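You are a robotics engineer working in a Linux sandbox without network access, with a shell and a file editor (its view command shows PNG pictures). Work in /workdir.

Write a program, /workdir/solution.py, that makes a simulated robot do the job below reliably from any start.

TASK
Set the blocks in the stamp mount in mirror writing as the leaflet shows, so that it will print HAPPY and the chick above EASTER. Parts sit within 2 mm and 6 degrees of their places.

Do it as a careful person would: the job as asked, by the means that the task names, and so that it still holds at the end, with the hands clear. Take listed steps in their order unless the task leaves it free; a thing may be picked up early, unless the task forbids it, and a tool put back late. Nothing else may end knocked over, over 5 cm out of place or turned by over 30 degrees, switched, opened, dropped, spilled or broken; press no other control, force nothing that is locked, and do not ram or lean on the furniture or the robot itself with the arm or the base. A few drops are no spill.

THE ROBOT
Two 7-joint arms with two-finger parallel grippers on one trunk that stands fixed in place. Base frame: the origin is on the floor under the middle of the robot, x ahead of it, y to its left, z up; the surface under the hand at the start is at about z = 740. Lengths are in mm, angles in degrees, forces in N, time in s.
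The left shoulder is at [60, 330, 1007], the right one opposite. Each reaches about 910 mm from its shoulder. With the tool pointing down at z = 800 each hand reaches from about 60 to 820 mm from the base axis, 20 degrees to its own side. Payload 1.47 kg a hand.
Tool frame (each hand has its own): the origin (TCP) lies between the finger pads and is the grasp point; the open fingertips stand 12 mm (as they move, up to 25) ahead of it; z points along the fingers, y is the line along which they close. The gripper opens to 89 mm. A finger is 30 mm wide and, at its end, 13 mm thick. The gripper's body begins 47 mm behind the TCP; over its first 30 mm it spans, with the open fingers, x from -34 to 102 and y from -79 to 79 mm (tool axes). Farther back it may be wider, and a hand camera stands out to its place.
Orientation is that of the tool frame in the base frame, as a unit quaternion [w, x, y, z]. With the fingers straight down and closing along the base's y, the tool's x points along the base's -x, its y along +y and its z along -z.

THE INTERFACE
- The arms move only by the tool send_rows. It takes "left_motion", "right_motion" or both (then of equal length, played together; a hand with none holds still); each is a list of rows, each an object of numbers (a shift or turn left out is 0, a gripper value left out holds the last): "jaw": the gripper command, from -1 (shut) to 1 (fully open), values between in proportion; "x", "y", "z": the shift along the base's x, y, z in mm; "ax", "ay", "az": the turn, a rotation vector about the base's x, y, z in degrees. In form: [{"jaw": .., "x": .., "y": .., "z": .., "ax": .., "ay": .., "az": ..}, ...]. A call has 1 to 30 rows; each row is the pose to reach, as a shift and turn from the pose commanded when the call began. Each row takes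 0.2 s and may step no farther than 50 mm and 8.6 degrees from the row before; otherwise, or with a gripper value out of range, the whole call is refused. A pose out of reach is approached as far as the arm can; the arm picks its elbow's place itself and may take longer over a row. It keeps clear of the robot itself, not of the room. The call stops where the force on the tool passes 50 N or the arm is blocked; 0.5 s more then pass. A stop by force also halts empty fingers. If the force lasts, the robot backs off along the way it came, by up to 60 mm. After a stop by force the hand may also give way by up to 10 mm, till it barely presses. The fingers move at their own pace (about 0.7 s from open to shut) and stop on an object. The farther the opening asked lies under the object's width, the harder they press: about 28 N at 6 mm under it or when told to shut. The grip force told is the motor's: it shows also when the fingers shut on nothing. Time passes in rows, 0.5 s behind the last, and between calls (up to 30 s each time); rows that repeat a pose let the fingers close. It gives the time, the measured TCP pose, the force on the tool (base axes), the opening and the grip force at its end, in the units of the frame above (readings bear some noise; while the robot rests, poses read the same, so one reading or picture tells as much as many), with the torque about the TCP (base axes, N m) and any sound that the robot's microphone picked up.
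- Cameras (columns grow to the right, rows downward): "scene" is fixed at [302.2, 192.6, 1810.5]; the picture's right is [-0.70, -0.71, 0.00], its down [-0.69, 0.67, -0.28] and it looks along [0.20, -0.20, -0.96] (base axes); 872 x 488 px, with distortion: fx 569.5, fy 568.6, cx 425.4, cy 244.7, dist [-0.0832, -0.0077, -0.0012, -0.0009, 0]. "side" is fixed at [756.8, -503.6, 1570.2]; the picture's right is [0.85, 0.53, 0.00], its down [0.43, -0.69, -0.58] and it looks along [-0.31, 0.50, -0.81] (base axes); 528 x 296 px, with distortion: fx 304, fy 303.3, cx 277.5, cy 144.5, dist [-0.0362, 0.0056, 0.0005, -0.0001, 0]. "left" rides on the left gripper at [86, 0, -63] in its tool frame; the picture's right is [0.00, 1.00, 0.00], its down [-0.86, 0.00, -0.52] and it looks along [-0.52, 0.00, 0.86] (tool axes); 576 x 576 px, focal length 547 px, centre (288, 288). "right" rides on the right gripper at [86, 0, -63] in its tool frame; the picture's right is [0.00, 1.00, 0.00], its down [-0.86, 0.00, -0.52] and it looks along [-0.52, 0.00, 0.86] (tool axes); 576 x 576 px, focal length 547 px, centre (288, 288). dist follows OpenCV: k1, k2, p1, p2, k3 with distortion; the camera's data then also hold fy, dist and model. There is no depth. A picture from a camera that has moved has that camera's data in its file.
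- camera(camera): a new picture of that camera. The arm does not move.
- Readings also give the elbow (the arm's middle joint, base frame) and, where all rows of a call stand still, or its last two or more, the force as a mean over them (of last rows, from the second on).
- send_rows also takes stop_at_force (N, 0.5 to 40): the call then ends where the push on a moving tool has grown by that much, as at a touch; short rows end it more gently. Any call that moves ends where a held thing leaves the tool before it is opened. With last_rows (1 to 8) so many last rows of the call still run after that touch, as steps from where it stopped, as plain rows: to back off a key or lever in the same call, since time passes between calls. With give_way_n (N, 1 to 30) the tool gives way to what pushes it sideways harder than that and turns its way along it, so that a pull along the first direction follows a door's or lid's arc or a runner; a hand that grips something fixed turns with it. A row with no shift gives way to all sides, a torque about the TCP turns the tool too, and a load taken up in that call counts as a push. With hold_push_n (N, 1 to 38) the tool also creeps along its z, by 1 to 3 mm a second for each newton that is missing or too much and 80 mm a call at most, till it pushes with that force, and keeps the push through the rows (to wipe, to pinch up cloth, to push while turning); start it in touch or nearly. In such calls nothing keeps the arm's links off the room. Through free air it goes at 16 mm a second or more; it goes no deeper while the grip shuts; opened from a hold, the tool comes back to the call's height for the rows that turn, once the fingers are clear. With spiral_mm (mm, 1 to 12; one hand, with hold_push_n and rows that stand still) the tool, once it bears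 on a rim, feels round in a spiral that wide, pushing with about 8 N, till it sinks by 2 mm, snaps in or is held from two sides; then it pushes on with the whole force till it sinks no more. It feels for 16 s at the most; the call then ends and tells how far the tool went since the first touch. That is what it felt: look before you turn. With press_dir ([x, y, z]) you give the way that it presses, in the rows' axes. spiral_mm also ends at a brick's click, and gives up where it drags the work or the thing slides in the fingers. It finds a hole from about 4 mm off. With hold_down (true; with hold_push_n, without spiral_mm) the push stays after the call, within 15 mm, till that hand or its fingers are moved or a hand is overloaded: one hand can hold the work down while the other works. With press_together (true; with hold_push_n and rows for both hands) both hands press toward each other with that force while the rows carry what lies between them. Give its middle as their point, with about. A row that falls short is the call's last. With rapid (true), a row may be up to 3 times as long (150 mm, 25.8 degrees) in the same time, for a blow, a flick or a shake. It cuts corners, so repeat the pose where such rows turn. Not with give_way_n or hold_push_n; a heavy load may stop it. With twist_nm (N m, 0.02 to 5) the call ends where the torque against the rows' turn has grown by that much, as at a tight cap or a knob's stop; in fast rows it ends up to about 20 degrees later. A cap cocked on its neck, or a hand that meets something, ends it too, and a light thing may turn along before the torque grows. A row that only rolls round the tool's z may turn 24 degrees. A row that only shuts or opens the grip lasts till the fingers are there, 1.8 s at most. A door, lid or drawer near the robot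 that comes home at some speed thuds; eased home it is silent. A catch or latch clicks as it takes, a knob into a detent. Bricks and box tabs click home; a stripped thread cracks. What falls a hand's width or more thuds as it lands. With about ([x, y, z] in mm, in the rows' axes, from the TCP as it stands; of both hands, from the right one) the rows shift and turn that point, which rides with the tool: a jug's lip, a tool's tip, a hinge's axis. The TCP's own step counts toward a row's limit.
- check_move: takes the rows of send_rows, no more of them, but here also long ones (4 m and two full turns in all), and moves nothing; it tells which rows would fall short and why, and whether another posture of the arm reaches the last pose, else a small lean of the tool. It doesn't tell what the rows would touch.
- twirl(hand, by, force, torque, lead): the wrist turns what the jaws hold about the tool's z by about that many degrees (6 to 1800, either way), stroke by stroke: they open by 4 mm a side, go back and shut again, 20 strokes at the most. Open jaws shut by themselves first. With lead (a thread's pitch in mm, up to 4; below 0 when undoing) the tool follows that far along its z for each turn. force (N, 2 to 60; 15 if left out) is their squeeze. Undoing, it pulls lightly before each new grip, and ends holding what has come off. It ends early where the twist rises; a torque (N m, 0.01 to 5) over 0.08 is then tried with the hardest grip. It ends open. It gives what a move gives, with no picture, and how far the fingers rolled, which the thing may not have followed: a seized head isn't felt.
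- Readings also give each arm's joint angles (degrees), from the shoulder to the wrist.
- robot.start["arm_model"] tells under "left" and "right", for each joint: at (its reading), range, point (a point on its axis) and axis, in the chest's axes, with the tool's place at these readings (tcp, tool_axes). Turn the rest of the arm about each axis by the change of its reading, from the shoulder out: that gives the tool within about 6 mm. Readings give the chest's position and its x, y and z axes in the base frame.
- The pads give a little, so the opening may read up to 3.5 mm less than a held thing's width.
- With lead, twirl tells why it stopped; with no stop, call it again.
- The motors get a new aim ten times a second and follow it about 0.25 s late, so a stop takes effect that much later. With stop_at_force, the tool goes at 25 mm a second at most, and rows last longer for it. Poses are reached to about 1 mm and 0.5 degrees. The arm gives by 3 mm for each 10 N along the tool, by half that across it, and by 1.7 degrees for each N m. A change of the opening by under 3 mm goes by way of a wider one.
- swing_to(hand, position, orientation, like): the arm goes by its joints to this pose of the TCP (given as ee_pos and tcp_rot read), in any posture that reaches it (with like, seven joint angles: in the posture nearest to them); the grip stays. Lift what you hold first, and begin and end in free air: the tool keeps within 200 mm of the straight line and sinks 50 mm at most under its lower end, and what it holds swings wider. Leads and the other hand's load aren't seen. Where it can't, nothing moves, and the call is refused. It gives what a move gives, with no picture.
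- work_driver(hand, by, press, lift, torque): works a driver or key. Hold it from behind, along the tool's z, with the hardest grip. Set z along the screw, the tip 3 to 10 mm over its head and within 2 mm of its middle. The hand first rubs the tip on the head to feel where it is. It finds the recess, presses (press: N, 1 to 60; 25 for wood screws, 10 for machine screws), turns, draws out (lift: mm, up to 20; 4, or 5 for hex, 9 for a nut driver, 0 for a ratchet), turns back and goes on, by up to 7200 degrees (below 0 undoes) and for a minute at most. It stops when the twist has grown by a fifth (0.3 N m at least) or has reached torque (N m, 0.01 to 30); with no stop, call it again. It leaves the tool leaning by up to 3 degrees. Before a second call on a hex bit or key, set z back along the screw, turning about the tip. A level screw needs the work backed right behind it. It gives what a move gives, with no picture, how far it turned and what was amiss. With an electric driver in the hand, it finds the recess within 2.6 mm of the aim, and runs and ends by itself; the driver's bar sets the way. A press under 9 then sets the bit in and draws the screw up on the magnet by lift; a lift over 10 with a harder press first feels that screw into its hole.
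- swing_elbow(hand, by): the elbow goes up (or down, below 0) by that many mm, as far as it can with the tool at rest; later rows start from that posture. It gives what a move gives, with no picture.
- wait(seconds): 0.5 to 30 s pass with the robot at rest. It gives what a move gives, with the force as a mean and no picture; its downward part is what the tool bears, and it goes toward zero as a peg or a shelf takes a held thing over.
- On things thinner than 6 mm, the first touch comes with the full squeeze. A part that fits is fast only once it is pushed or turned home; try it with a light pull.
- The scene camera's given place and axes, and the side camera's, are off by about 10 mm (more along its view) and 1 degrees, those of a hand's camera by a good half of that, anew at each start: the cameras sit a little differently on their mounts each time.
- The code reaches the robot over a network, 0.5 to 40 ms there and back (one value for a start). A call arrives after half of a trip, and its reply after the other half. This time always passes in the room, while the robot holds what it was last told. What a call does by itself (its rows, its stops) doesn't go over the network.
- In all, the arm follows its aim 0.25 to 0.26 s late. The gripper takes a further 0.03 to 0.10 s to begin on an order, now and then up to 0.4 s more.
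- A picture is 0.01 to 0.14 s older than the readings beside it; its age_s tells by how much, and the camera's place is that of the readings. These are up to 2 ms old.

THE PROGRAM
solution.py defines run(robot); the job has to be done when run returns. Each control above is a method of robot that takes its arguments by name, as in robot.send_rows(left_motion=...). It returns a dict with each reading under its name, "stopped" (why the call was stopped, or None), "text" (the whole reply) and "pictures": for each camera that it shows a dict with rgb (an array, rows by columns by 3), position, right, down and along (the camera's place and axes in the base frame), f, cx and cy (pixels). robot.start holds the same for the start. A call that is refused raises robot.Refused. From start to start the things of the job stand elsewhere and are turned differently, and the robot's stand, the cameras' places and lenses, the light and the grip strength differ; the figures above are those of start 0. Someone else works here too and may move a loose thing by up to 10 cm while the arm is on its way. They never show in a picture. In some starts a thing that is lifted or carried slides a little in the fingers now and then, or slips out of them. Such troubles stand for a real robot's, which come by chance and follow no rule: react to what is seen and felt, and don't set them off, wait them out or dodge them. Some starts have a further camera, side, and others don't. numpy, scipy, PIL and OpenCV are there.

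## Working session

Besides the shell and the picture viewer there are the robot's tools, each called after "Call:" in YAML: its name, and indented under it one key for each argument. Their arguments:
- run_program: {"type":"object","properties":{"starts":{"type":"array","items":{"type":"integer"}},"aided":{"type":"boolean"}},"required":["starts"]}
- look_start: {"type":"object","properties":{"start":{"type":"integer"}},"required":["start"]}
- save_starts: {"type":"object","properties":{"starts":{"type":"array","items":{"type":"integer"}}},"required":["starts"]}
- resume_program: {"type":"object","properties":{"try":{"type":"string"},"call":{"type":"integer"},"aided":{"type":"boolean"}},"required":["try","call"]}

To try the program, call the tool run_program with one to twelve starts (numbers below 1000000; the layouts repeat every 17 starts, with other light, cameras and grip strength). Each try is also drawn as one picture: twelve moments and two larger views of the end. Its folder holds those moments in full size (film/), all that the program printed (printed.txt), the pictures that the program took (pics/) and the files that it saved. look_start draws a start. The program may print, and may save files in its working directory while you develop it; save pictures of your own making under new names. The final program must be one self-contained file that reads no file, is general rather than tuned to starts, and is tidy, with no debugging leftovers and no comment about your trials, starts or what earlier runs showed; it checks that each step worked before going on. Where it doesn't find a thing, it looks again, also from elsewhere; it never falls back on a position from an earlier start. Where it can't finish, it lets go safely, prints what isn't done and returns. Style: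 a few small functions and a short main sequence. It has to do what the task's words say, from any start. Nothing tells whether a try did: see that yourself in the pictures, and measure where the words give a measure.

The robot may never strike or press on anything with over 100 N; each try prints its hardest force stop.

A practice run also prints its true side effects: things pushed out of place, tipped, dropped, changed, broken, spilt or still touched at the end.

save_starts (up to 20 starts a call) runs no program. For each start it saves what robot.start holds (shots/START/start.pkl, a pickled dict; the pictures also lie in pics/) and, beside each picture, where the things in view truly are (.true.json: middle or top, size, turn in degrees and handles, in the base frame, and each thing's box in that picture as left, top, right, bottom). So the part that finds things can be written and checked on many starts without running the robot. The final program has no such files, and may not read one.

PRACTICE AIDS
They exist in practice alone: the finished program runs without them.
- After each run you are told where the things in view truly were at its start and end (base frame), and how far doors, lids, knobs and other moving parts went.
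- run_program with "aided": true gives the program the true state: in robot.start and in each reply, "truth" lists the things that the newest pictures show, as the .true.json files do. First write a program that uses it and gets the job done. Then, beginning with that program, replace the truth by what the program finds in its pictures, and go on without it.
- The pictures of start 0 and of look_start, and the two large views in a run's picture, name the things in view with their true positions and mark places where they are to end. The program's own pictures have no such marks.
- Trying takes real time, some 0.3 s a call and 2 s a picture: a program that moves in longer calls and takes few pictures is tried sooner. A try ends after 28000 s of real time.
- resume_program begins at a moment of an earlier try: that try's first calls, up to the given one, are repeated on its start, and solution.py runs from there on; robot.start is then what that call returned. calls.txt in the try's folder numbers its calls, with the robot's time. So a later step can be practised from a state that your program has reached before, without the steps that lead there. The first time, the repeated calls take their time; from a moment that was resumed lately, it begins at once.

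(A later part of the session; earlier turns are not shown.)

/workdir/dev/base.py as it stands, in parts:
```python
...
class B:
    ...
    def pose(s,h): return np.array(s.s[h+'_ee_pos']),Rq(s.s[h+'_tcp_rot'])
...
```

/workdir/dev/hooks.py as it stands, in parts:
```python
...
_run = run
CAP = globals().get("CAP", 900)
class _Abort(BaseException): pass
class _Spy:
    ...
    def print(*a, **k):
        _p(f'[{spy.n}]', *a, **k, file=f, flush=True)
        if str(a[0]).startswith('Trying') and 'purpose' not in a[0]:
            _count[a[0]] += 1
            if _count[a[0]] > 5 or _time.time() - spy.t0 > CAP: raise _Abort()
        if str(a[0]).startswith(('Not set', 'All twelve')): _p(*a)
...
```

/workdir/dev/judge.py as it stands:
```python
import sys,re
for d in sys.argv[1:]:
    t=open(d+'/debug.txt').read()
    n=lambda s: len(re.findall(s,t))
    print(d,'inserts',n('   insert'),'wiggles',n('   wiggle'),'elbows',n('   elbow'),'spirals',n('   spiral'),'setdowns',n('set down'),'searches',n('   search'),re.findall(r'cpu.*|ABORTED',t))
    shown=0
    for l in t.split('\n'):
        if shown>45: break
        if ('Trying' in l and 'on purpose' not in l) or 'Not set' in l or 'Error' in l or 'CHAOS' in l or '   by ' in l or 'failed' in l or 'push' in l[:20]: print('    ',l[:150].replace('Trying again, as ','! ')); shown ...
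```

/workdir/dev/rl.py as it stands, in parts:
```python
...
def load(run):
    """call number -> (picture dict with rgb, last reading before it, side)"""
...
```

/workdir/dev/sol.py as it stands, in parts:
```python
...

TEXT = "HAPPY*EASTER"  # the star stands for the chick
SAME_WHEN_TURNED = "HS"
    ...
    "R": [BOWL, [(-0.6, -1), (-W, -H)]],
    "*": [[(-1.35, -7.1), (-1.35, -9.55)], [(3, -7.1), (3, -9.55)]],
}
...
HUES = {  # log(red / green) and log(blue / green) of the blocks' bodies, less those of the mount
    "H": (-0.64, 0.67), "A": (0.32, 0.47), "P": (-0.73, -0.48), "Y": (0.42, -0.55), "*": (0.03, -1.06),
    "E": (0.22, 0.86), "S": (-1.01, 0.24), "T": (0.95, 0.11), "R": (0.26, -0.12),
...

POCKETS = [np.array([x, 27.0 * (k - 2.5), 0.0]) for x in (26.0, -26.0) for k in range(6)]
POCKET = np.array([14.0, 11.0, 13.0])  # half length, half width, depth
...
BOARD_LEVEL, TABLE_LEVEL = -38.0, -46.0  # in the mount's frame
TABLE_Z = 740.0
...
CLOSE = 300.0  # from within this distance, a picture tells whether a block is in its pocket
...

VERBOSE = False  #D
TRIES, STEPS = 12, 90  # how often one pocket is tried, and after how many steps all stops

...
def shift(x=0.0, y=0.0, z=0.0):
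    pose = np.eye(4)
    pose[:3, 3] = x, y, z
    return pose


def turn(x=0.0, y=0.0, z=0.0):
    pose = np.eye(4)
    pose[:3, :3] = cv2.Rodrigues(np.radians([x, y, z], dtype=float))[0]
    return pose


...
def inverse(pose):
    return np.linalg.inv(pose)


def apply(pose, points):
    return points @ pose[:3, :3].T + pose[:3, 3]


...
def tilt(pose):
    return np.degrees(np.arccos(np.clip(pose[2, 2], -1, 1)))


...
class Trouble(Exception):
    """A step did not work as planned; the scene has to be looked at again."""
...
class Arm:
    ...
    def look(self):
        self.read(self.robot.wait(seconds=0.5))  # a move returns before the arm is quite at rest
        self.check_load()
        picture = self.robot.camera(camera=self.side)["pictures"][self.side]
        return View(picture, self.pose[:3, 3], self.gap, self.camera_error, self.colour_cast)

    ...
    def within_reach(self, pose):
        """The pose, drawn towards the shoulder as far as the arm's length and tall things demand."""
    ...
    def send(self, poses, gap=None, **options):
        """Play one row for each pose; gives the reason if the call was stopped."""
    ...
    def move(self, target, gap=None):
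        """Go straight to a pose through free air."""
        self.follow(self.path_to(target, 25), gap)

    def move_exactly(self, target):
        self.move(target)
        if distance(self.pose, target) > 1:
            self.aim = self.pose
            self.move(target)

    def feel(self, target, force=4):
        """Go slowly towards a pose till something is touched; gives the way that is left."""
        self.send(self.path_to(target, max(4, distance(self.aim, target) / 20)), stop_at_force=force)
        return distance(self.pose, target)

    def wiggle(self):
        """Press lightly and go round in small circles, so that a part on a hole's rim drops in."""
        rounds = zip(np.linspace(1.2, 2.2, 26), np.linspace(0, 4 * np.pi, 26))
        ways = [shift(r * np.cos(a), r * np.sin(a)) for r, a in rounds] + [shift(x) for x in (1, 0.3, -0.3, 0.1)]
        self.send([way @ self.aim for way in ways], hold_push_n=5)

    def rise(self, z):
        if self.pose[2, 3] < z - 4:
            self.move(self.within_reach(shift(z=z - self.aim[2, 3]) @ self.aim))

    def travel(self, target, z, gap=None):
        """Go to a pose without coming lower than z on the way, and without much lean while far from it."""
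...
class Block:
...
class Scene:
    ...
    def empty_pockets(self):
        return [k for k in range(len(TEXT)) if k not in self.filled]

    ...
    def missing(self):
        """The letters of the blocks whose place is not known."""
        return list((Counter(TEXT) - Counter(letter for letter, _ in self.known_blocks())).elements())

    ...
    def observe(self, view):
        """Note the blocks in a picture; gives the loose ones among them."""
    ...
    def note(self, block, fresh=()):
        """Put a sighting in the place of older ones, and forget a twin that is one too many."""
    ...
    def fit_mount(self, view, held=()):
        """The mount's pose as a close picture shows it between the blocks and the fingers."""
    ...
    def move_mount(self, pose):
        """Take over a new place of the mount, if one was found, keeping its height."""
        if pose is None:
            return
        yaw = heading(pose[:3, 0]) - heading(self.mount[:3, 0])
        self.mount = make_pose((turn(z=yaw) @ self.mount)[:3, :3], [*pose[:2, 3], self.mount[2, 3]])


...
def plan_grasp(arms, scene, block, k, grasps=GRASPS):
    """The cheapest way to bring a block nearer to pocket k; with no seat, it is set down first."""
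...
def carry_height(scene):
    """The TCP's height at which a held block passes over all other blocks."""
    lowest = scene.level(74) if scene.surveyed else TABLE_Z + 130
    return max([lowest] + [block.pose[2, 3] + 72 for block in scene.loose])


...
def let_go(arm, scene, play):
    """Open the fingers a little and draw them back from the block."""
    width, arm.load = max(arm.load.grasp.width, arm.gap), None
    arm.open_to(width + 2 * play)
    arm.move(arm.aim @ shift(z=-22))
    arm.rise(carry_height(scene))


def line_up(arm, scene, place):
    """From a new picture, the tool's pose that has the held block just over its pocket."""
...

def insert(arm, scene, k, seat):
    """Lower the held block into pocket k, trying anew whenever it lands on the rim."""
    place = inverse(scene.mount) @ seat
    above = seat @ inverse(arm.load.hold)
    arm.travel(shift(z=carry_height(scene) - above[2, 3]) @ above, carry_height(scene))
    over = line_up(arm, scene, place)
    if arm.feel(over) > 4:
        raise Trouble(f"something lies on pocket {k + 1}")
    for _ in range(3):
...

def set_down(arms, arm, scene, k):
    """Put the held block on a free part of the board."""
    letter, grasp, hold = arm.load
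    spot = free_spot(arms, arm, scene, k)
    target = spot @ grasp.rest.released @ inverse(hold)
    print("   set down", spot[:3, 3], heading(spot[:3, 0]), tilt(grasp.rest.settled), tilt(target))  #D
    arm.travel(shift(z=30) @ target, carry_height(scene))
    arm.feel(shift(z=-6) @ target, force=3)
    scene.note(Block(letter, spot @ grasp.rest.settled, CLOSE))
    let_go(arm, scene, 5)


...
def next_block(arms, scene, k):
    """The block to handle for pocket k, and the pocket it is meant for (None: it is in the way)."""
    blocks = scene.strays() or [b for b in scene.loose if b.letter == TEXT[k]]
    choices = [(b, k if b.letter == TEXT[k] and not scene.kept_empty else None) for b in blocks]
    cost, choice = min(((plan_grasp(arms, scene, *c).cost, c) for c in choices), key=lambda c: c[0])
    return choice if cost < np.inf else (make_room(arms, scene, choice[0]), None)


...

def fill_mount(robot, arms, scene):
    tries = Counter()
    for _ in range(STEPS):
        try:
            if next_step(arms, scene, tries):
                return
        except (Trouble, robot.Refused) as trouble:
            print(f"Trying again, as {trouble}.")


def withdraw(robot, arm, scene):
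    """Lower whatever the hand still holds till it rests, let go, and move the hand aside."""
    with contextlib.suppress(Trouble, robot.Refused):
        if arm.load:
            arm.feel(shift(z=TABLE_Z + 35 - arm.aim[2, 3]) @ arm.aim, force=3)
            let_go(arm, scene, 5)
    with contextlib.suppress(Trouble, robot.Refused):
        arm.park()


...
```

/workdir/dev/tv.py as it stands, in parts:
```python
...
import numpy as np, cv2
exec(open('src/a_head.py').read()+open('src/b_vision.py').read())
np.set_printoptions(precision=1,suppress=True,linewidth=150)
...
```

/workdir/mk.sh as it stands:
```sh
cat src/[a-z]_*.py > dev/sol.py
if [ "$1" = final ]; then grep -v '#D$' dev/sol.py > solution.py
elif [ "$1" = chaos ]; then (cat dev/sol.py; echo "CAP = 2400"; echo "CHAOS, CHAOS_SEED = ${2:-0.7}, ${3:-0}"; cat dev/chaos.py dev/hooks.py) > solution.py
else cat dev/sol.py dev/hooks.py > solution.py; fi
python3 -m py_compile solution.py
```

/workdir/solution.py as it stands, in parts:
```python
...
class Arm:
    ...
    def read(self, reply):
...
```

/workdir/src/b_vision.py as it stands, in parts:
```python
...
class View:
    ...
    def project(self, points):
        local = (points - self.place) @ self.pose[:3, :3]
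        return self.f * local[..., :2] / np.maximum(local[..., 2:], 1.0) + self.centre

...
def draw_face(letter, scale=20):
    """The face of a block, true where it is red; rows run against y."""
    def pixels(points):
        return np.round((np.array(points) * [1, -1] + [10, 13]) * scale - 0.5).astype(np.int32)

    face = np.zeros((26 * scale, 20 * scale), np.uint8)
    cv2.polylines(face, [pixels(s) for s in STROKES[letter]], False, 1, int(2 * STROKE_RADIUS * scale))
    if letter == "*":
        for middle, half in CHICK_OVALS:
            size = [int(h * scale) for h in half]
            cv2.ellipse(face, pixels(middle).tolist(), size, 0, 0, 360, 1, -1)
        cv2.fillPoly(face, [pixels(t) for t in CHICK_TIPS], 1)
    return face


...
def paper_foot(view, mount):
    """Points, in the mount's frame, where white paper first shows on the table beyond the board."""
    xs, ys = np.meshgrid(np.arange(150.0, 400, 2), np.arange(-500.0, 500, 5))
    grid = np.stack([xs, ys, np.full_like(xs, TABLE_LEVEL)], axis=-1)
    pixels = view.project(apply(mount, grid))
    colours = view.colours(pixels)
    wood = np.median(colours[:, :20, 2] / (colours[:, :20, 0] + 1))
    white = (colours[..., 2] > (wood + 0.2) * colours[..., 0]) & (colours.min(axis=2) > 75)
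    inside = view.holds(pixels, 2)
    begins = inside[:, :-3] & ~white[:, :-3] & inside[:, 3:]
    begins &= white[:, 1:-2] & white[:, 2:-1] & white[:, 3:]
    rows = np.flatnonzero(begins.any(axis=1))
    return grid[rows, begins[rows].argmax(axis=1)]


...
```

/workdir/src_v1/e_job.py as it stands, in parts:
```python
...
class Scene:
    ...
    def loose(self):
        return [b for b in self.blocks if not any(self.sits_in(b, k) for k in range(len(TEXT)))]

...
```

Call:
run_program:
  starts: [17,18,21,22,1006,1010]

```text
start 17: the program ran to its end; ended at 481 s after 347 calls; force stops 0; side effects: none; picture: runs/018_start17/film.png
truly, at the start (base frame, mm): letter block middle [649.0, 40.0, 764.0], turned 15.0 degrees; letter block middle [651.0, 197.0, 764.0], turned -146.0 degrees; letter block middle [382.0, 21.0, 764.0], turned 82.0 degrees; letter block middle [603.0, 363.0, 764.0], turned -49.0 degrees; letter block middle [601.0, 39.0, 764.0], turned -28.0 degrees; chick picture block middle [540.0, -102.0, 764.0], turned -92.0 degrees; letter block middle [346.0, -100.0, 756.0], turned 169.0 degrees; letter block middle [501.0, 224.0, 764.0], turned -60.0 degrees; letter block middle [618.0, -172.0, 764.0], turned 17.0 degrees; letter block middle [394.0, 68.0, 764.0], turned 51.0 degrees; letter block middle [665.0, -297.0, 764.0], turned 117.0 degrees; letter block middle [692.0, 216.0, 764.0], turned -4.0 degrees; stamp mount middle [500.0, 25.0, 767.0], turned -90.0 degrees; stamp parts board middle [530.0, 25.0, 748.0], turned -90.0 degrees
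truly, at the end (base frame, mm): letter block middle [527.0, -43.0, 789.0], turned -90.0 degrees; letter block middle [475.0, -16.0, 789.0], turned -89.0 degrees; letter block middle [527.0, 38.0, 789.0], turned -89.0 degrees; letter block middle [528.0, 11.0, 789.0], turned -90.0 degrees; letter block middle [527.0, 65.0, 789.0], turned -89.0 degrees; chick picture block middle [528.0, 92.0, 789.0], turned -90.0 degrees; letter block middle [475.0, 65.0, 789.0], turned -89.0 degrees; letter block middle [527.0, -16.0, 789.0], turned -90.0 degrees; letter block middle [476.0, 11.0, 789.0], turned -90.0 degrees; letter block middle [475.0, 38.0, 789.0], turned -91.0 degrees; letter block middle [476.0, -43.0, 789.0], turned -90.0 degrees; letter block middle [475.0, 92.0, 789.0], turned -90.0 degrees; stamp mount middle [500.0, 25.0, 767.0], turned -90.0 degrees; stamp parts board middle [530.0, 25.0, 748.0], turned -90.0 degrees; blue t-shirt middle [460.0, -688.0, 763.0]; stamp leaflet middle [837.0, -69.0, 873.0], turned -93.0 degrees
ABORTED

start 18: the program ran to its end; ended at 483 s after 361 calls; force stops 0; side effects: none; picture: runs/018_start18/film.png
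truly, at the start (base frame, mm): letter block middle [598.0, -83.0, 764.0], turned -63.0 degrees; letter block middle [414.0, 387.0, 764.0], turned -168.0 degrees; letter block middle [403.0, 0.0, 764.0], turned 166.0 degrees; letter block middle [634.0, 157.0, 764.0], turned -21.0 degrees; letter block middle [593.0, -23.0, 764.0], turned 12.0 degrees; chick picture block middle [616.0, 26.0, 764.0], turned -166.0 degrees; letter block middle [368.0, 80.0, 764.0], turned 12.0 degrees; letter block middle [471.0, 345.0, 764.0], turned 86.0 degrees; letter block middle [409.0, -82.0, 764.0], turned -95.0 degrees; letter block middle [550.0, 330.0, 764.0], turned -76.0 degrees; letter block middle [463.0, -117.0, 764.0], turned -137.0 degrees; letter block middle [438.0, 296.0, 764.0], turned 109.0 degrees; stamp mount middle [500.0, 75.0, 767.0], turned -90.0 degrees; stamp parts board middle [530.0, 75.0, 748.0], turned -90.0 degrees; stamp leaflet middle [833.0, -18.0, 873.0], turned -86.0 degrees
truly, at the end (base frame, mm): letter block middle [527.0, 7.0, 789.0], turned 90.0 degrees; letter block middle [475.0, 35.0, 789.0], turned -90.0 degrees; letter block middle [527.0, 88.0, 789.0], turned -90.0 degrees; letter block middle [527.0, 62.0, 789.0], turned -89.0 degrees; letter block middle [527.0, 115.0, 789.0], turned -90.0 degrees; chick picture block middle [527.0, 142.0, 789.0], turned -90.0 degrees; letter block middle [475.0, 116.0, 789.0], turned -90.0 degrees; letter block middle [527.0, 34.0, 789.0], turned -90.0 degrees; letter block middle [475.0, 62.0, 789.0], turned 90.0 degrees; letter block middle [475.0, 88.0, 789.0], turned -89.0 degrees; letter block middle [475.0, 7.0, 789.0], turned -90.0 degrees; letter block middle [475.0, 143.0, 789.0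], turned -90.0 degrees; blue t-shirt middle [461.0, -638.0, 763.0]; checked napkin middle [665.0, -601.0, 755.0]
All twelve blocks are set.

start 21: the program ran to its end; ended at 477 s after 352 calls; force stops 0; side effects: none; picture: runs/018_start21/film.png
truly, at the start (base frame, mm): letter block middle [457.0, -362.0, 764.0], turned 24.0 degrees; letter block middle [561.0, 67.0, 764.0], turned -26.0 degrees; letter block middle [533.0, -34.0, 764.0], turned 53.0 degrees; letter block middle [271.0, 239.0, 764.0], turned -124.0 degrees; letter block middle [278.0, -268.0, 764.0], turned -128.0 degrees; chick picture block middle [472.0, 297.0, 764.0], turned -18.0 degrees; letter block middle [507.0, -344.0, 764.0], turned -7.0 degrees; letter block middle [351.0, 178.0, 764.0], turned -36.0 degrees; letter block middle [516.0, -204.0, 764.0], turned -79.0 degrees; letter block middle [505.0, -92.0, 764.0], turned 145.0 degrees; letter block middle [573.0, -106.0, 764.0], turned 46.0 degrees; letter block middle [374.0, 300.0, 764.0], turned -41.0 degrees; stamp mount middle [400.0, -25.0, 767.0], turned -90.0 degrees; stamp parts board middle [430.0, -25.0, 748.0], turned -90.0 degrees; stamp leaflet middle [756.0, -127.0, 873.0], turned -93.0 degrees
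truly, at the end (base frame, mm): letter block middle [427.0, -92.0, 789.0], turned -89.0 degrees; letter block middle [376.0, -65.0, 789.0], turned -90.0 degrees; letter block middle [427.0, -11.0, 789.0], turned -90.0 degrees; letter block middle [428.0, -39.0, 789.0], turned -90.0 degrees; letter block middle [427.0, 16.0, 789.0], turned -89.0 degrees; chick picture block middle [427.0, 42.0, 789.0], turned -90.0 degrees; letter block middle [375.0, -92.0, 789.0], turned -89.0 degrees; letter block middle [427.0, -65.0, 789.0], turned -89.0 degrees; letter block middle [375.0, -38.0, 789.0], turned 90.0 degrees; letter block middle [375.0, -11.0, 789.0], turned -89.0 degrees; letter block middle [375.0, 15.0, 789.0], turned -90.0 degrees; letter block middle [375.0, 42.0, 789.0], turned -90.0 degrees; blue t-shirt middle [361.0, -738.0, 763.0]; checked napkin middle [565.0, -701.0, 755.0]
All twelve blocks are set.

start 22: the program ran to its end; ended at 475 s after 352 calls; force stops 0; side effects: none; picture: runs/018_start22/film.png
truly, at the start (base frame, mm): letter block middle [471.0, -326.0, 764.0], turned -87.0 degrees; letter block middle [583.0, 89.0, 764.0], turned -6.0 degrees; letter block middle [575.0, -81.0, 764.0], turned 79.0 degrees; letter block middle [269.0, -11.0, 764.0], turned -178.0 degrees; letter block middle [480.0, -285.0, 764.0], turned -22.0 degrees; chick picture block middle [566.0, -167.0, 764.0], turned 51.0 degrees; letter block middle [541.0, -337.0, 764.0], turned 123.0 degrees; letter block middle [369.0, 108.0, 764.0], turned 120.0 degrees; letter block middle [585.0, -260.0, 764.0], turned -165.0 degrees; letter block middle [440.0, 320.0, 764.0], turned 3.0 degrees; letter block middle [508.0, -134.0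, 764.0], turned 152.0 degrees; letter block middle [262.0, 303.0, 764.0], turned 176.0 degrees; stamp mount middle [400.0, -25.0, 767.0], turned -90.0 degrees; stamp parts board middle [430.0, -25.0, 748.0], turned -90.0 degrees; stamp leaflet middle [803.0, -41.0, 873.0], turned -89.0 degrees
truly, at the end (base frame, mm): letter block middle [428.0, -93.0, 789.0], turned -90.0 degrees; letter block middle [428.0, -65.0, 789.0], turned -91.0 degrees; letter block middle [427.0, -38.0, 789.0], turned -90.0 degrees; letter block middle [427.0, -12.0, 789.0], turned -90.0 degrees; letter block middle [428.0, 15.0, 789.0], turned -90.0 degrees; chick picture block middle [427.0, 43.0, 789.0], turned -91.0 degrees; letter block middle [376.0, -92.0, 789.0], turned -90.0 degrees; letter block middle [376.0, -66.0, 789.0], turned -90.0 degrees; letter block middle [375.0, -38.0, 789.0], turned 90.0 degrees; letter block middle [376.0, -12.0, 789.0], turned -90.0 degrees; letter block middle [375.0, 16.0, 789.0], turned -90.0 degrees; letter block middle [375.0, 43.0, 789.0], turned -89.0 degrees; blue t-shirt middle [361.0, -738.0, 763.0]; checked napkin middle [565.0, -701.0, 755.0]
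ABORTED

start 1006: the program ran to its end; ended at 479 s after 355 calls; force stops 0; side effects: none; picture: runs/018_start1006/film.png
truly, at the start (base frame, mm): letter block middle [572.0, 137.0, 764.0], turned -127.0 degrees; letter block middle [351.0, 300.0, 764.0], turned -171.0 degrees; letter block middle [454.0, -206.0, 764.0], turned -74.0 degrees; letter block middle [554.0, 360.0, 764.0], turned 73.0 degrees; letter block middle [264.0, 62.0, 764.0], turned 129.0 degrees; chick picture block middle [361.0, 397.0, 764.0], turned -1.0 degrees; letter block middle [379.0, -226.0, 764.0], turned -175.0 degrees; letter block middle [291.0, 241.0, 764.0], turned -44.0 degrees; letter block middle [261.0, -57.0, 764.0], turned -50.0 degrees; letter block middle [473.0, 410.0, 764.0], turned -105.0 degrees; letter block middle [249.0, -1.0, 760.0], turned -133.0 degrees; letter block middle [243.0, 353.0, 756.0], turned -180.0 degrees; stamp mount middle [400.0, 75.0, 767.0], turned -90.0 degrees; stamp parts board middle [430.0, 75.0, 748.0], turned -90.0 degrees; stamp leaflet middle [767.0, 120.0, 873.0], turned -93.0 degrees
truly, at the end (base frame, mm): letter block middle [428.0, 7.0, 789.0], turned -90.0 degrees; letter block middle [375.0, 35.0, 789.0], turned -89.0 degrees; letter block middle [427.0, 88.0, 789.0], turned -91.0 degrees; letter block middle [428.0, 62.0, 789.0], turned -90.0 degrees; letter block middle [428.0, 115.0, 789.0], turned -91.0 degrees; chick picture block middle [428.0, 143.0, 789.0], turned -90.0 degrees; letter block middle [376.0, 8.0, 789.0], turned -91.0 degrees; letter block middle [427.0, 34.0, 789.0], turned -90.0 degrees; letter block middle [376.0, 62.0, 789.0], turned -90.0 degrees; letter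 block middle [376.0, 88.0, 789.0], turned -90.0 degrees; letter block middle [376.0, 116.0, 789.0], turned -91.0 degrees; letter block middle [376.0, 143.0, 789.0], turned -90.0 degrees; blue t-shirt middle [360.0, -638.0, 763.0]; checked napkin middle [565.0, -601.0, 755.0]; stamp mount middle [400.0, 75.0, 767.0], turned -90.0 degrees
All twelve blocks are set.

start 1010: the program ran to its end; ended at 471 s after 355 calls; force stops 0; side effects: stamp block11 is still touched; picture: runs/018_start1010/film.png
truly, at the start (base frame, mm): letter block middle [549.0, -363.0, 764.0], turned -167.0 degrees; letter block middle [501.0, -137.0, 764.0], turned 135.0 degrees; letter block middle [466.0, -223.0, 764.0], turned 1.0 degrees; letter block middle [471.0, 269.0, 764.0], turned 11.0 degrees; letter block middle [271.0, 54.0, 764.0], turned -103.0 degrees; chick picture block middle [503.0, 3.0, 764.0], turned -50.0 degrees; letter block middle [592.0, -11.0, 764.0], turned -151.0 degrees; letter block middle [503.0, 214.0, 764.0], turned 51.0 degrees; letter block middle [487.0, -308.0, 764.0], turned 3.0 degrees; letter block middle [557.0, 126.0, 764.0], turned 162.0 degrees; letter block middle [371.0, -354.0, 764.0], turned 36.0 degrees; letter block middle [620.0, 80.0, 756.0], turned 81.0 degrees; stamp mount middle [400.0, -75.0, 767.0], turned -90.0 degrees; stamp parts board middle [430.0, -75.0, 748.0], turned -90.0 degrees; stamp leaflet middle [752.0, -20.0, 873.0], turned -88.0 degrees
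truly, at the end (base frame, mm): letter block middle [428.0, -142.0, 789.0], turned -90.0 degrees; letter block middle [428.0, -115.0, 789.0], turned -90.0 degrees; letter block middle [428.0, -89.0, 789.0], turned -89.0 degrees; letter block middle [428.0, -62.0, 789.0], turned -90.0 degrees; letter block middle [428.0, -35.0, 789.0], turned -90.0 degrees; chick picture block middle [428.0, -8.0, 789.0], turned -90.0 degrees; letter block middle [376.0, -35.0, 789.0], turned -89.0 degrees; letter block middle [375.0, -116.0, 789.0], turned -90.0 degrees; letter block middle [376.0, -89.0, 789.0], turned -90.0 degrees; letter block middle [375.0, -62.0, 789.0], turned -91.0 degrees; letter block middle [376.0, -143.0, 789.0], turned -90.0 degrees; letter block middle [375.0, -7.0, 789.0], turned -90.0 degrees; stamp mount middle [401.0, -75.0, 767.0], turned -90.0 degrees; stamp parts board middle [430.0, -75.0, 748.0], turned -90.0 degrees; stamp leaflet middle [752.0, -20.0, 873.0], turned -88.0 degrees; blue t-shirt middle [361.0, -788.0, 763.0]
ABORTED
```

```bash
cd /workdir && sed -i 's/"CAP", 900/"CAP", 4000/' dev/hooks.py && sed -i 's/CAP = 2400/CAP = 4000/' mk.sh && python3 dev/judge.py runs/018_start* | cut -c1-170; grep -h "calibrated\|leaflet\|cast" runs/018*/debug.txt | cut -c1-170
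```

```text
runs/018_start1006 inserts 12 wiggles 4 elbows 4 spirals 0 setdowns 0 searches 0 ['cpu 12 real 862']
runs/018_start1010 inserts 12 wiggles 3 elbows 6 spirals 0 setdowns 1 searches 0 ['ABORTED', 'cpu 13 real 900']
runs/018_start17 inserts 12 wiggles 4 elbows 1 spirals 0 setdowns 0 searches 0 ['ABORTED', 'cpu 12 real 901']
runs/018_start18 inserts 12 wiggles 1 elbows 5 spirals 0 setdowns 0 searches 1 ['cpu 14 real 864']
     [210] ! E is not between the fingers.
runs/018_start21 inserts 12 wiggles 2 elbows 0 spirals 0 setdowns 0 searches 0 ['cpu 12 real 893']
runs/018_start22 inserts 12 wiggles 1 elbows 1 spirals 0 setdowns 0 searches 1 ['ABORTED', 'cpu 12 real 904']
     [276] ! T slipped out of the fingers.
[51] calibrated right [-2.86  0.61  2.41  0.26 -0.24  0.66 -0.21] [401.03  75.11 785.81] [0.07 0.18 0.  ] 0.2 7
[51] cast right [ 0.19 -0.3 ]
[51] calibrated left [ 5.52  1.95 -4.25 -0.03 -0.3  -0.74  0.13] [401.03  75.11 785.81] [0.07 0.18 0.  ] 0.2 7
[51] cast left [ 0.23 -0.31]
[66] leaflet [776.76 119.78 857.75] missing []
[52] calibrated right [ 4.49 -4.33 -0.75 -0.24  0.06  0.22 -0.07] [400.74 -74.91 785.83] [ 0.05  0.22 -0.04] 0.23 7
[52] cast right [ 0.18 -0.26]
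[52] calibrated left [ 6.97  2.07  5.5  -0.22 -0.22 -0.07 -0.31] [400.74 -74.91 785.83] [ 0.05  0.22 -0.04] 0.23 7
[52] cast left [ 0.21 -0.28]
[67] leaflet [759.25 -27.32 857.52] missing []
[51] calibrated right [5.96 5.51 2.26 0.05 0.14 0.34 0.01] [501.03  24.74 785.88] [-0.06  0.15 -0.05] 0.22 7
[51] cast right [ 0.17 -0.22]
[51] calibrated left [-2.21  0.1  -9.88  0.17  0.1   0.24 -0.14] [501.03  24.74 785.88] [-0.06  0.15 -0.05] 0.22 7
[51] cast left [ 0.17 -0.25]
[66] leaflet [843.39 -68.25 858.15] missing []
[55] calibrated right [  2.01  -1.15 -13.62  -0.34   0.25   0.17  -0.16] [500.98  74.95 786.11] [-0.01  0.1  -0.06] 0.2 7
[55] cast right [ 0.19 -0.29]
[55] calibrated left [-2.12  0.75 -4.92 -0.01 -0.73 -0.48 -0.12] [500.98  74.95 786.11] [-0.01  0.1  -0.06] 0.2 7
[55] cast left [ 0.18 -0.3 ]
[70] leaflet [839.31 -23.38 858.57] missing []
[51] calibrated right [-4.93 -1.39  0.02 -0.41  0.11 -0.09 -0.08] [401.07 -24.99 786.21] [0.02 0.07 0.  ] 0.14 7
[51] cast right [ 0.15 -0.25]
[51] calibrated left [  1.82  -0.78 -14.32  -0.58   0.16   0.38   0.04] [401.07 -24.99 786.21] [0.02 0.07 0.  ] 0.14 7
[51] cast left [ 0.18 -0.25]
[66] leaflet [ 762.05 -125.17  858.81] missing []
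[51] calibrated right [-0.59 -6.78 -3.43  0.42 -0.12 -0.73 -0.51] [400.93 -24.76 785.75] [ 0.13  0.15 -0.  ] 0.21 7
[51] cast right [ 0.18 -0.24]
[51] calibrated left [ 2.94  4.32 -1.57 -0.52 -0.08 -0.54 -0.38] [400.93 -24.76 785.75] [ 0.13  0.15 -0.  ] 0.21 7
[51] cast left [ 0.19 -0.24]
[66] leaflet [810.   -35.34 857.73] missing []
```

```bash
cd /workdir && python3 - <<'E'
import sys; sys.path.insert(0,'dev'); from ed import *
sub('src/a_head.py','TEXT = "HAPPY*EASTER"  # the star stands for the chick','TEXT = [*"HAPPY", "chick", *"EASTER"]  # in the order of POCKETS')
sub('src/a_head.py','    "*": [[(-1.35','    "chick": [[(-1.35')
sub('src/a_head.py','"*": (0.03, -1.06)','"chick": (0.03, -1.06)')
sub('src/b_vision.py','letter == "*"','letter == "chick"',9)
sub('src/a_head.py','''POCKETS = [np''','''# The row beyond the stripe prints on top; the print is mirrored, so both rows run from right to left.
POCKETS = [np''')
sub('src/a_head.py','''VERBOSE = False  #D
''','''VERBOSE = False  #D
''')
sub('src/b_vision.py','''    xs, ys = np.meshgrid(np.arange(150.0, 400, 2), np.arange(-500.0, 500, 5))
    grid = np.stack([xs, ys, np.full_like(xs, TABLE_LEVEL)], axis=-1)
    pixels = view.project(apply(mount, grid))
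''','''    points = grid(np.arange(150.0, 400, 2), np.arange(-500.0, 500, 5), [TABLE_LEVEL])[:, :, 0].swapaxes(0, 1)
    pixels = view.project(apply(mount, points))
''')
sub('src/b_vision.py','    return grid[rows, begins','    return points[rows, begins')
cut('src/f_job.py','def insert','def set_down','''def sink(arm, over):
    """Lower the held block from just over its pocket, feeling for the way in; true if it went in."""
    def depth():
        return over[2, 3] - arm.pose[2, 3]

    arm.move_exactly(over)
    before = (arm.pose - over)[:3, 3]  #D
    arm.feel(shift(z=-POCKET[2] - 5) @ over, force=6)
    print("   insert", before, (arm.pose - over)[:3, 3], "tool", (inverse(over) @ arm.pose)[:2, 3])  #D
    if depth() < POCKET[2]:
        arm.wiggle()
        print("   wiggle", (arm.pose - over)[:3, 3], "tool", (inverse(over) @ arm.pose)[:2, 3], arm.reply["stopped"], arm.reply[arm.side + "_ft_force"])  #D
    if 8 < depth() < POCKET[2] + 1:
        arm.feel(arm.at_height(over[2, 3] - POCKET[2] - 5), force=6)
        print("   home", (arm.pose - over)[:3, 3])  #D
    if depth() < POCKET[2]:
        arm.send([arm.aim] * 4, hold_push_n=8, spiral_mm=3)
        print("   spiral", (arm.pose - over)[:3, 3], "tool", (inverse(over) @ arm.pose)[:2, 3], arm.reply["stopped"])  #D
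    if depth() > 8:
        return True
    arm.move(arm.at_height(over[2, 3] + 1))
    return False


def insert(arm, scene, k, seat):
    """Set the held block into pocket k, let go, and look whether it sits there."""
    place, above = inverse(scene.mount) @ seat, seat @ inverse(arm.load.hold)
    arm.travel(shift(z=carry_height(scene) - above[2, 3]) @ above, carry_height(scene))
    if arm.feel(line_up(arm, scene, place)) > 4:
        raise Trouble(f"something lies on pocket {k + 1}")
    if not any(sink(arm, line_up(arm, scene, place)) for _ in range(3)):
        raise Trouble(f"{arm.load.letter} does not go into its pocket")
    scene.note(Block(arm.load.letter, seat, CLOSE))
    let_go(arm, scene, 3.5)
    view = arm.look()
    scene.move_mount(scene.fit_mount(view))
    scene.observe(view)
    if k in scene.filled:
        arm.failed = []


''')
sub('src/c_arm.py','''    def rise(self, z):
        if self.pose[2, 3] < z - 4:
            self.move(self.within_reach(shift(z=z - self.aim[2, 3]) @ self.aim))
''','''    def at_height(self, z):
        return shift(z=z - self.aim[2, 3]) @ self.aim

    def rise(self, z):
        if self.pose[2, 3] < z - 4:
            self.move(self.within_reach(self.at_height(z)))
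''')
sub('src/f_job.py','arm.feel(shift(z=TABLE_Z + 35 - arm.aim[2, 3]) @ arm.aim, force=3)','arm.feel(arm.at_height(TABLE_Z + 35), force=3)')
sub('src/f_job.py','''        except (Trouble, robot.Refused) as trouble:''','''        except (Trouble, robot.Refused, cv2.error, np.linalg.LinAlgError) as trouble:''')
sub('src/f_job.py','''    fill_mount(robot, arms, scene)
    for arm in arms:
        withdraw(robot, arm, scene)
    left = [f"{TEXT[k]} (pocket {k + 1})" for k in scene.empty_pockets()]
    print("Not set: " + ", ".join(left) if left else "All twelve blocks are set.")''','''    try:
        fill_mount(robot, arms, scene)
    finally:
        for arm in arms:
            withdraw(robot, arm, scene)
        undone = [f"{TEXT[k]} (pocket {k + 1})" for k in scene.empty_pockets()]
        print("Not set: " + ", ".join(undone) if undone else "All twelve blocks are set.")''')
E
sh mk.sh; cat > dev/t_room.py <<'E'
import sys,time,pickle,glob; sys.path.insert(0,'dev')
from sol import *
np.set_printoptions(precision=1,suppress=True)
class R: pass
r=R(); r.start=pickle.load(open(glob.glob('shots/*/start.pkl')[0],'rb'))
arms=[Arm(r,'right'),Arm(r,'left')]
def scene_with(filled, pose, letter):
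    s=Scene(); s.mount=s.site=shift(500,25,786); s.surveyed=True; s.filled=set(filled)
    s.loose=[Block(letter, s.mount@pose, 150, True)]
    rest=[k for k in range(12) if k not in filled]; 
    for i,L in enumerate(s.missing()): s.loose.append(Block(L, s.mount@shift(120,-200+70*i,-23),150))
    return s
cases={'between rows on side':(range(11),shift(0,0,10.5)@turn(x=90)@turn(z=90),'R'),
 'between rows, face down':(range(11),shift(0,0,16.4)@turn(z=0)@turn(x=180),'R'),
 'between rows upright':(range(11),shift(0,10,15)@turn(z=0),'R'),
 'on top of row':(range(11),shift(26,0,18.5+10.5)@turn(x=90)@turn(z=90),'R'),
 'against mount side':(range(5),shift(0,95+11,-38+13.5)@turn(z=0)@turn(y=90)@turn(z=90),'R'),
 'wrong way in pocket':(range(8),shift(-26,-13.5,2)@turn(z=90),'T'),
 'upside down in pocket':(range(8),shift(-26,-13.5,3.4)@turn(z=90)@turn(x=180),'S'),
 }
for name,(f,p,L) in cases.items():
    s=scene_with(f,p,L); k=s.empty_pockets()[0]; out=[]; t=time.time()
    for _ in range(5):
        try:
            b,kk=next_block(arms,s,k); pl=plan_grasp(arms,s,b,kk); out.append((b.letter,kk,round(pl.cost,1),pl.seat is not None,round(tilt(pl.grasp.rest.settled))))
            if b.letter==L and b.outlined: break
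            s.loose.remove(b); s.loose.append(Block(b.letter,s.mount@shift(-110,-200+60*len(out),-23),150))
        except Trouble as e: out.append(str(e))
    print(name,out,s.kept_empty,round(time.time()-t,1))
E
python3 dev/t_room.py
```

```text
between rows on side [('R', 11, np.float64(41.9), False, 90)] set() 1.4
between rows, face down [('R', 11, np.float64(36.7), False, 90)] set() 0.6
between rows upright [('R', 11, np.float64(6.1), True, 0)] set() 0.4
on top of row [('R', 11, np.float64(16.7), False, 0)] set() 0.4
against mount side [('chick', 5, np.float64(2.1), True, 0), ('chick', 5, np.float64(2.1), True, 0), ('chick', 5, np.float64(2.1), True, 0), ('chick', 5, np.float64(2.0), True, 0), ('chick', 5, np.float64(2.1), True, 0)] set() 0.2
wrong way in pocket [('T', None, np.float64(13.7), False, 0)] set() 0.5
upside down in pocket [('S', 8, np.float64(37.1), False, 90)] set() 0.5
```

```bash
cd /workdir && python3 - <<'E'
s=open('dev/t_room.py').read()
a=s.index('cases={'); b=s.index('for name')
s=s[:a]+'''cases={
 'between rows across':(range(11),shift(0,0,10.5)@turn(z=90)@turn(y=90),'R'),
 'between rows 30':(range(11),shift(0,0,13.5)@turn(z=8)@turn(x=90),'R'),
 'across pocket, between neighbours':([0,1,2,3,4,5,6,7,9,10,11],shift(-26,-13.5,10.5)@turn(y=90),'S'),
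 'deep in pocket on side':([0,1,2,3,4,5,6,7,9,10,11],shift(-26,-13.5,5)@turn(y=20)@turn(z=90),'S'),
 }
'''+s[b:]
open('dev/t_room2.py','w').write(s)
E
python3 dev/t_room2.py; sh mk.sh final; sed -n '/^# -* the arms/,$p' solution.py | sed -n '/^# -* looking/,$p'
```

```text
between rows across [('R', 11, np.float64(41.9), False, 90)] set() 1.4
between rows 30 [('R', 11, np.float64(41.8), False, 90)] set() 1.4
across pocket, between neighbours [('S', 8, np.float64(31.7), False, 90)] set() 0.5
deep in pocket on side [('S', 8, np.float64(23.7), True, 0)] set() 1.4
# ---------------------------------------------------------------- looking

CALIBRATION_VIEWS = [  # the point looked at, in the mount's frame; swing, reach and lean
    (0, 0, 40, 360, 0), (0, 80, 60, 330, 0), (35, 0, 90, 260, 22), (-35, 0, 90, 280, -15),
    (0, 0, 150, 230, 0), (0, -60, 180, 240, 0), (0, 0, 215, 230, 0)]

ROUND_VIEWS = [(90, 0), (180, 0), (270, 0), (325, -20), (225, -20), (135, -20), (75, -20), (25, -20)]


def use(arm, arms):
    """The arm, once the other one is out of its way and it has a plain posture itself."""
    for other in arms:
        if other is not arm or (arm.is_contorted() and arm.load is None):
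            other.park()
    return arm


def nearest_arm(arms, point):
    return use(min(arms, key=lambda arm: np.linalg.norm(arm.shoulder - point)), arms)


def look_at(arm, point, swing, reach, lean=0.0):
    """A picture of a point; swing takes the camera from the shoulder's side towards the other arm."""
    pose = shift(*point)
    for _ in range(4):
        axes = tool_down(arm.bearing(pose[:3, 3]) + arm.sign * swing, lean)
        camera = axes @ make_pose(CAMERA_AXES, CAMERA_AT)
        pose = arm.within_reach(shift(*point - camera[:3, 3] - reach * camera[:3, 2]) @ axes)
    with contextlib.suppress(Trouble):  # a picture from short of the goal serves as well
        arm.travel(pose, TABLE_Z + 130, gap=89)
    return arm.look()


def search_mount(arm, outline):
    for y, x in itertools.product((0, 150, -130, 320), (480, 340, 600)):
        mount = find_mount(look_at(arm, np.array([x, y * arm.sign, TABLE_Z]), 35, 480), outline)
        if mount is not None:
            return mount
    raise Trouble("the mount is nowhere to be seen")


def sight_mount(arm, mount):
    """Look at the mount from all round; gives the pictures that show it, each with its pose."""
    views = [look_at(arm, apply(mount, np.array([x, y, 0.0])), swing, reach, lean)
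             for x, y, swing, reach, lean in CALIBRATION_VIEWS]
    sightings = [(view, find_mount(view, MOUNT_OUTLINE)) for view in views]
    sightings = [(view, pose) for view, pose in sightings if pose is not None]
    if len(sightings) >= 3:
        (error,), mount, _ = calibrate([sightings])
        sightings = []
        for view in views:
            view.correct(error)
            pose, support = fit_pose(view, mount, lambda *_: MOUNT_OUTLINE, (8, 4, 2, 1.5), [3, 3, 3, 0.3, 0.3, 1])
            sightings += [(view, pose)] if support > 0.6 else []
    if len(sightings) < 3:
        raise Trouble("the mount is not seen well enough")
    return sightings


def calibrate_cameras(arms, scene):
    """Find the hand cameras' true places, and with them the mount's."""
    mount = search_mount(use(arms[0], arms), MOUNT_OUTLINE)
    sightings = [sight_mount(use(arm, arms), mount) for arm in arms]
    errors, mount, misfit = calibrate(sightings)
    if misfit > 1.0:
        raise Trouble("the views of the mount disagree")
    for arm, error, own in zip(arms, errors, sightings):
        arm.camera_error, arm.colour_cast = error, colour_cast([view for view, _ in own], mount)
    scene.mount = scene.site = mount


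def survey(arms, scene):
    """Find the mount, the leaflet and the blocks."""
    for arm in arms:
        arm.park()
    calibrate_cameras(arms, scene)
    views = [look_at(use(arm, arms), apply(scene.site, np.array([0, y * arm.sign, BOARD_LEVEL])), 30, 440)
             for arm in arms[::-1] for y in (100, 320)]
    box = leaflet_box(np.concatenate([paper_foot(view, scene.site) for view in views]))
    if box is not None:
        scene.leaflet = (scene.site @ box[0], box[1])
        for arm in arms:
            arm.keep_off = [scene.leaflet]
    for view in views:
        scene.observe(view)
    scene.surveyed = True


def find_mount_again(arms, scene):
    arm = nearest_arm(arms, scene.mount[:3, 3])
    scene.move_mount(search_mount(arm, scene.mount_outline()))
    scene.move_mount(scene.fit_mount(look_at(arm, scene.mount[:3, 3], 90, 250)))
    scene.mount_astray = False


def search_at(arms, scene, point, swing, reach, lean=0.0):
    """Note the blocks round a point; gives the picture."""
    view = look_at(nearest_arm(arms, point), point, swing, reach, lean)
    scene.observe(view)
    return view


def look_round(arms, scene, place):
    """Look at a place from all sides, unless all blocks are found standing before that; gives the pictures."""
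    point, views = np.array([*place[:2], scene.level(BOARD_LEVEL + 30)]), []
    for block in scene.toppled(point):
        scene.lose(block)
    for swing, lean in ROUND_VIEWS:
        if not scene.missing() and not scene.toppled(point):
            return views
        views.append(search_at(arms, scene, point, swing, 260, lean))
    scene.observe_round(views, point)
    return views


def follow_colours(arms, scene, views):
    """Look round the places at which these pictures show the colour of a missing block."""
    for letter in scene.missing():
        spot = scene.colour_spot(views, letter) if views and letter in scene.missing() else None
        if spot is not None:
            look_round(arms, scene, spot)


def search_blocks(arms, scene):
    """Look round the place where a block went missing, then over the table, till all are known."""
    views = [] if scene.lost_at is None else look_round(arms, scene, scene.lost_at)
    follow_colours(arms, scene, views)
    for side, swing, y, x in itertools.product((-1, 1), (40, 220), (110, 330), (70, -90)):
        if scene.missing():
            point = apply(scene.site, np.array([x, side * y, BOARD_LEVEL]))
            views.append(search_at(arms, scene, point, swing, 380))
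    follow_colours(arms, scene, views)


def check_mount(arms, scene):
    """Look the finished stamp over; a pocket stays filled only if its block is seen in it again."""
    expected = set(scene.filled)
    for k in expected:
        scene.unseat(k)
    for swing, y in itertools.product((90, 270, 30), (-40, 40)):
        if expected <= scene.filled:
            break
        point = apply(scene.mount, np.array([0, y, 15.0]))
        view = look_at(nearest_arm(arms, scene.mount[:3, 3]), point, swing, 220)
        scene.move_mount(scene.fit_mount(view))
        scene.observe(view)
    return expected <= scene.filled


# ---------------------------------------------------------------- handling a block

def carry_height(scene):
    """The TCP's height at which a held block passes over all other blocks."""
    lowest = scene.level(74) if scene.surveyed else TABLE_Z + 130
    return max([lowest] + [block.pose[2, 3] + 72 for block in scene.loose])


def look_again(arm, scene, block):
    """The block as a close picture shows it: by its face, or by its colour if it was seen from near."""
    view = arm.look()
    for seen in scene.observe(view):
        if seen.letter == block.letter and distance(seen.pose, block.pose) < 19:
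            return seen
    if (block in scene.loose and block.reach < CLOSE and (block.outlined or not faces(view, block.pose, 35))
            and shows_body(view, block.letter, block.pose, scene.mount_boxes()[:1] + scene.block_boxes(block))):
        return block
    scene.lose(block)
    arm.failed.append(arm.pose)
    raise Trouble(f"{block.letter} is not where it was")


def approach(arms, scene, block, k):
    """Hover over a block till a close look bears out the plan for it; gives both."""
    plan = None
    for _ in range(6):
        looked, plan = plan, plan_grasp(arms, scene, block, k)
        if plan.arm is None:
            raise Trouble(f"there is no room to take hold of {block.letter}")
        hover = plan.arm.within_reach(block.pose @ plan.grasp.tool @ shift(z=-66))
        if looked and plan.arm.is_at(hover, 20):
            return block, plan
        use(plan.arm, arms).travel(hover, carry_height(scene), gap=70)
        block = look_again(plan.arm, scene, block)
        if block.is_unsure():
            raise Trouble(f"{block.letter} lies over")
    raise Trouble(f"there is no steady view of {block.letter}")


def pick(arm, scene, block, grasp):
    """Take hold of a block and lift it."""
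    pose = block.pose @ grasp.tool
    arm.move(pose @ shift(z=-24), gap=grasp.opening)
    scene.lose(block)
    if arm.feel(pose) > 4:
        arm.failed.append(pose)
        raise Trouble(f"the fingers met something on the way to {block.letter}")
    arm.open_to(grasp.width - 8)
    if not grasp.width - 4 < arm.gap < grasp.span + 5:
        arm.failed.append(pose)
        raise Trouble(f"{block.letter} is not between the fingers")
    hold = inverse(arm.pose) @ block.pose
    hold[1, 3] = 0
    arm.load = Load(block.letter, grasp, hold)
    arm.rise(max(carry_height(scene), arm.pose[2, 3] + 30))


def let_go(arm, scene, play):
    """Open the fingers a little and draw them back from the block."""
    width, arm.load = max(arm.load.grasp.width, arm.gap), None
    arm.open_to(width + 2 * play)
    arm.move(arm.aim @ shift(z=-22))
    arm.rise(carry_height(scene))


def line_up(arm, scene, place):
    """From a new picture, the tool's pose that has the held block just over its pocket."""
    view = arm.look()
    hold, support = fit_held_block(view, arm.load.letter, arm.load.hold)
    if support < 0.55 or likeness(view, view.tool @ hold, arm.load.letter) < 0.6:
        raise Trouble(f"{arm.load.letter} is not held as it should be")
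    arm.load = arm.load._replace(hold=hold)
    mount = scene.fit_mount(view, [block_box(view.tool @ hold)])
    if mount is None:
        scene.mount_astray = True
        raise Trouble("the mount is not where it was")
    if distance(mount @ place, scene.mount @ place) > 1.5:
        scene.move_mount(mount)
    seated = mount @ place @ inverse(hold)
    if tilt(seated) < 168 or clearance(seated, hand_boxes(arm.gap), scene.obstacles()) < -1:
        raise Trouble(f"{arm.load.letter} has slid too far in the fingers")
    return shift(z=POCKET[2] + 2) @ seated


def sink(arm, over):
    """Lower the held block from just over its pocket, feeling for the way in; true if it went in."""
    def depth():
        return over[2, 3] - arm.pose[2, 3]

    arm.move_exactly(over)
    arm.feel(shift(z=-POCKET[2] - 5) @ over, force=6)
    if depth() < POCKET[2]:
        arm.wiggle()
    if 8 < depth() < POCKET[2] + 1:
        arm.feel(arm.at_height(over[2, 3] - POCKET[2] - 5), force=6)
    if depth() < POCKET[2]:
        arm.send([arm.aim] * 4, hold_push_n=8, spiral_mm=3)
    if depth() > 8:
        return True
    arm.move(arm.at_height(over[2, 3] + 1))
    return False


def insert(arm, scene, k, seat):
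    """Set the held block into pocket k, let go, and look whether it sits there."""
    place, above = inverse(scene.mount) @ seat, seat @ inverse(arm.load.hold)
    arm.travel(shift(z=carry_height(scene) - above[2, 3]) @ above, carry_height(scene))
    if arm.feel(line_up(arm, scene, place)) > 4:
        raise Trouble(f"something lies on pocket {k + 1}")
    if not any(sink(arm, line_up(arm, scene, place)) for _ in range(3)):
        raise Trouble(f"{arm.load.letter} does not go into its pocket")
    scene.note(Block(arm.load.letter, seat, CLOSE))
    let_go(arm, scene, 3.5)
    view = arm.look()
    scene.move_mount(scene.fit_mount(view))
    scene.observe(view)
    if k in scene.filled:
        arm.failed = []


def set_down(arms, arm, scene, k):
    """Put the held block on a free part of the board."""
    letter, grasp, hold = arm.load
    spot = free_spot(arms, arm, scene, k)
    target = spot @ grasp.rest.released @ inverse(hold)
    arm.travel(shift(z=30) @ target, carry_height(scene))
    arm.feel(shift(z=-6) @ target, force=3)
    scene.note(Block(letter, spot @ grasp.rest.settled, CLOSE))
    let_go(arm, scene, 5)


# ---------------------------------------------------------------- the job

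def make_room(arms, scene, block):
    """A neighbour that can be taken away from a hemmed-in block; else a pocket is marked for emptying."""
    for other in sorted(scene.loose, key=lambda other: distance(other.pose, block.pose))[1:]:
        if distance(other.pose, block.pose) < 70 and plan_grasp(arms, scene, other, None).arm:
            return other
    gap, k = min(((distance(scene.seats(k)[0], block.pose), k) for k in scene.filled), default=(np.inf, None))
    if gap < 50:
        scene.unseat(k)
        scene.kept_empty.add(k)
    else:
        scene.lose(block)
    raise Trouble(f"there is no room to take hold of {block.letter}")


def next_block(arms, scene, k):
    """The block to handle for pocket k, and the pocket it is meant for (None: it is in the way)."""
    blocks = scene.strays() or [b for b in scene.loose if b.letter == TEXT[k]]
    choices = [(b, k if b.letter == TEXT[k] and not scene.kept_empty else None) for b in blocks]
    cost, choice = min(((plan_grasp(arms, scene, *c).cost, c) for c in choices), key=lambda c: c[0])
    return choice if cost < np.inf else (make_room(arms, scene, choice[0]), None)


def advance(arms, scene, k):
    """Handle one block on the way to filling pocket k."""
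    block, k = next_block(arms, scene, k)
    block, plan = approach(arms, scene, block, k)
    pick(plan.arm, scene, block, plan.grasp)
    try:
        if plan.seat is None:
            set_down(arms, plan.arm, scene, k)
        else:
            insert(plan.arm, scene, k, plan.seat)
    finally:
        scene.lost_at = plan.arm.pose[:3, 3]


def back_off(arms, scene):
    """After trouble: get the hands clear and empty."""
    for arm in arms:
        if arm.load is None and arm.pose[2, 3] < carry_height(scene) - 10:
            arm.open_to(max(arm.gap + 4, 32))
        arm.rise(carry_height(scene))
        if arm.load:
            set_down(arms, arm, scene, None)


def next_step(arms, scene, tries):
    """Do what is most pressing; true once nothing is left that can be done."""
    back_off(arms, scene)
    at_hand = [block.letter for block in scene.loose]
    todo = [k for k in scene.empty_pockets() if TEXT[k] in at_hand and tries[k] < TRIES]
    if not todo or not scene.strays() and not scene.missing():
        scene.kept_empty.clear()
    if not scene.surveyed:
        survey(arms, scene)
    elif scene.mount_astray:
        find_mount_again(arms, scene)
    elif scene.missing() and tries["vain searches"] < 3:
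        search_blocks(arms, scene)
        tries["vain searches"] += bool(scene.missing())
    elif any(block.is_unsure() for block in scene.loose):
        look_round(arms, scene, max(scene.loose, key=Block.is_unsure).pose[:3, 3])
    elif todo:
        tries[todo[0]] += 1
        advance(arms, scene, todo[0])
    else:
        return check_mount(arms, scene)
    return False


def fill_mount(robot, arms, scene):
    tries = Counter()
    for _ in range(STEPS):
        try:
            if next_step(arms, scene, tries):
                return
        except (Trouble, robot.Refused, cv2.error, np.linalg.LinAlgError) as trouble:
            print(f"Trying again, as {trouble}.")


def withdraw(robot, arm, scene):
    """Lower whatever the hand still holds till it rests, let go, and move the hand aside."""
    with contextlib.suppress(Trouble, robot.Refused):
        if arm.load:
            arm.feel(arm.at_height(TABLE_Z + 35), force=3)
            let_go(arm, scene, 5)
    with contextlib.suppress(Trouble, robot.Refused):
        arm.park()


def run(robot):
    arms, scene = [Arm(robot, "right"), Arm(robot, "left")], Scene()
    try:
        fill_mount(robot, arms, scene)
    finally:
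        for arm in arms:
            withdraw(robot, arm, scene)
        undone = [f"{TEXT[k]} (pocket {k + 1})" for k in scene.empty_pockets()]
        print("Not set: " + ", ".join(undone) if undone else "All twelve blocks are set.")
```

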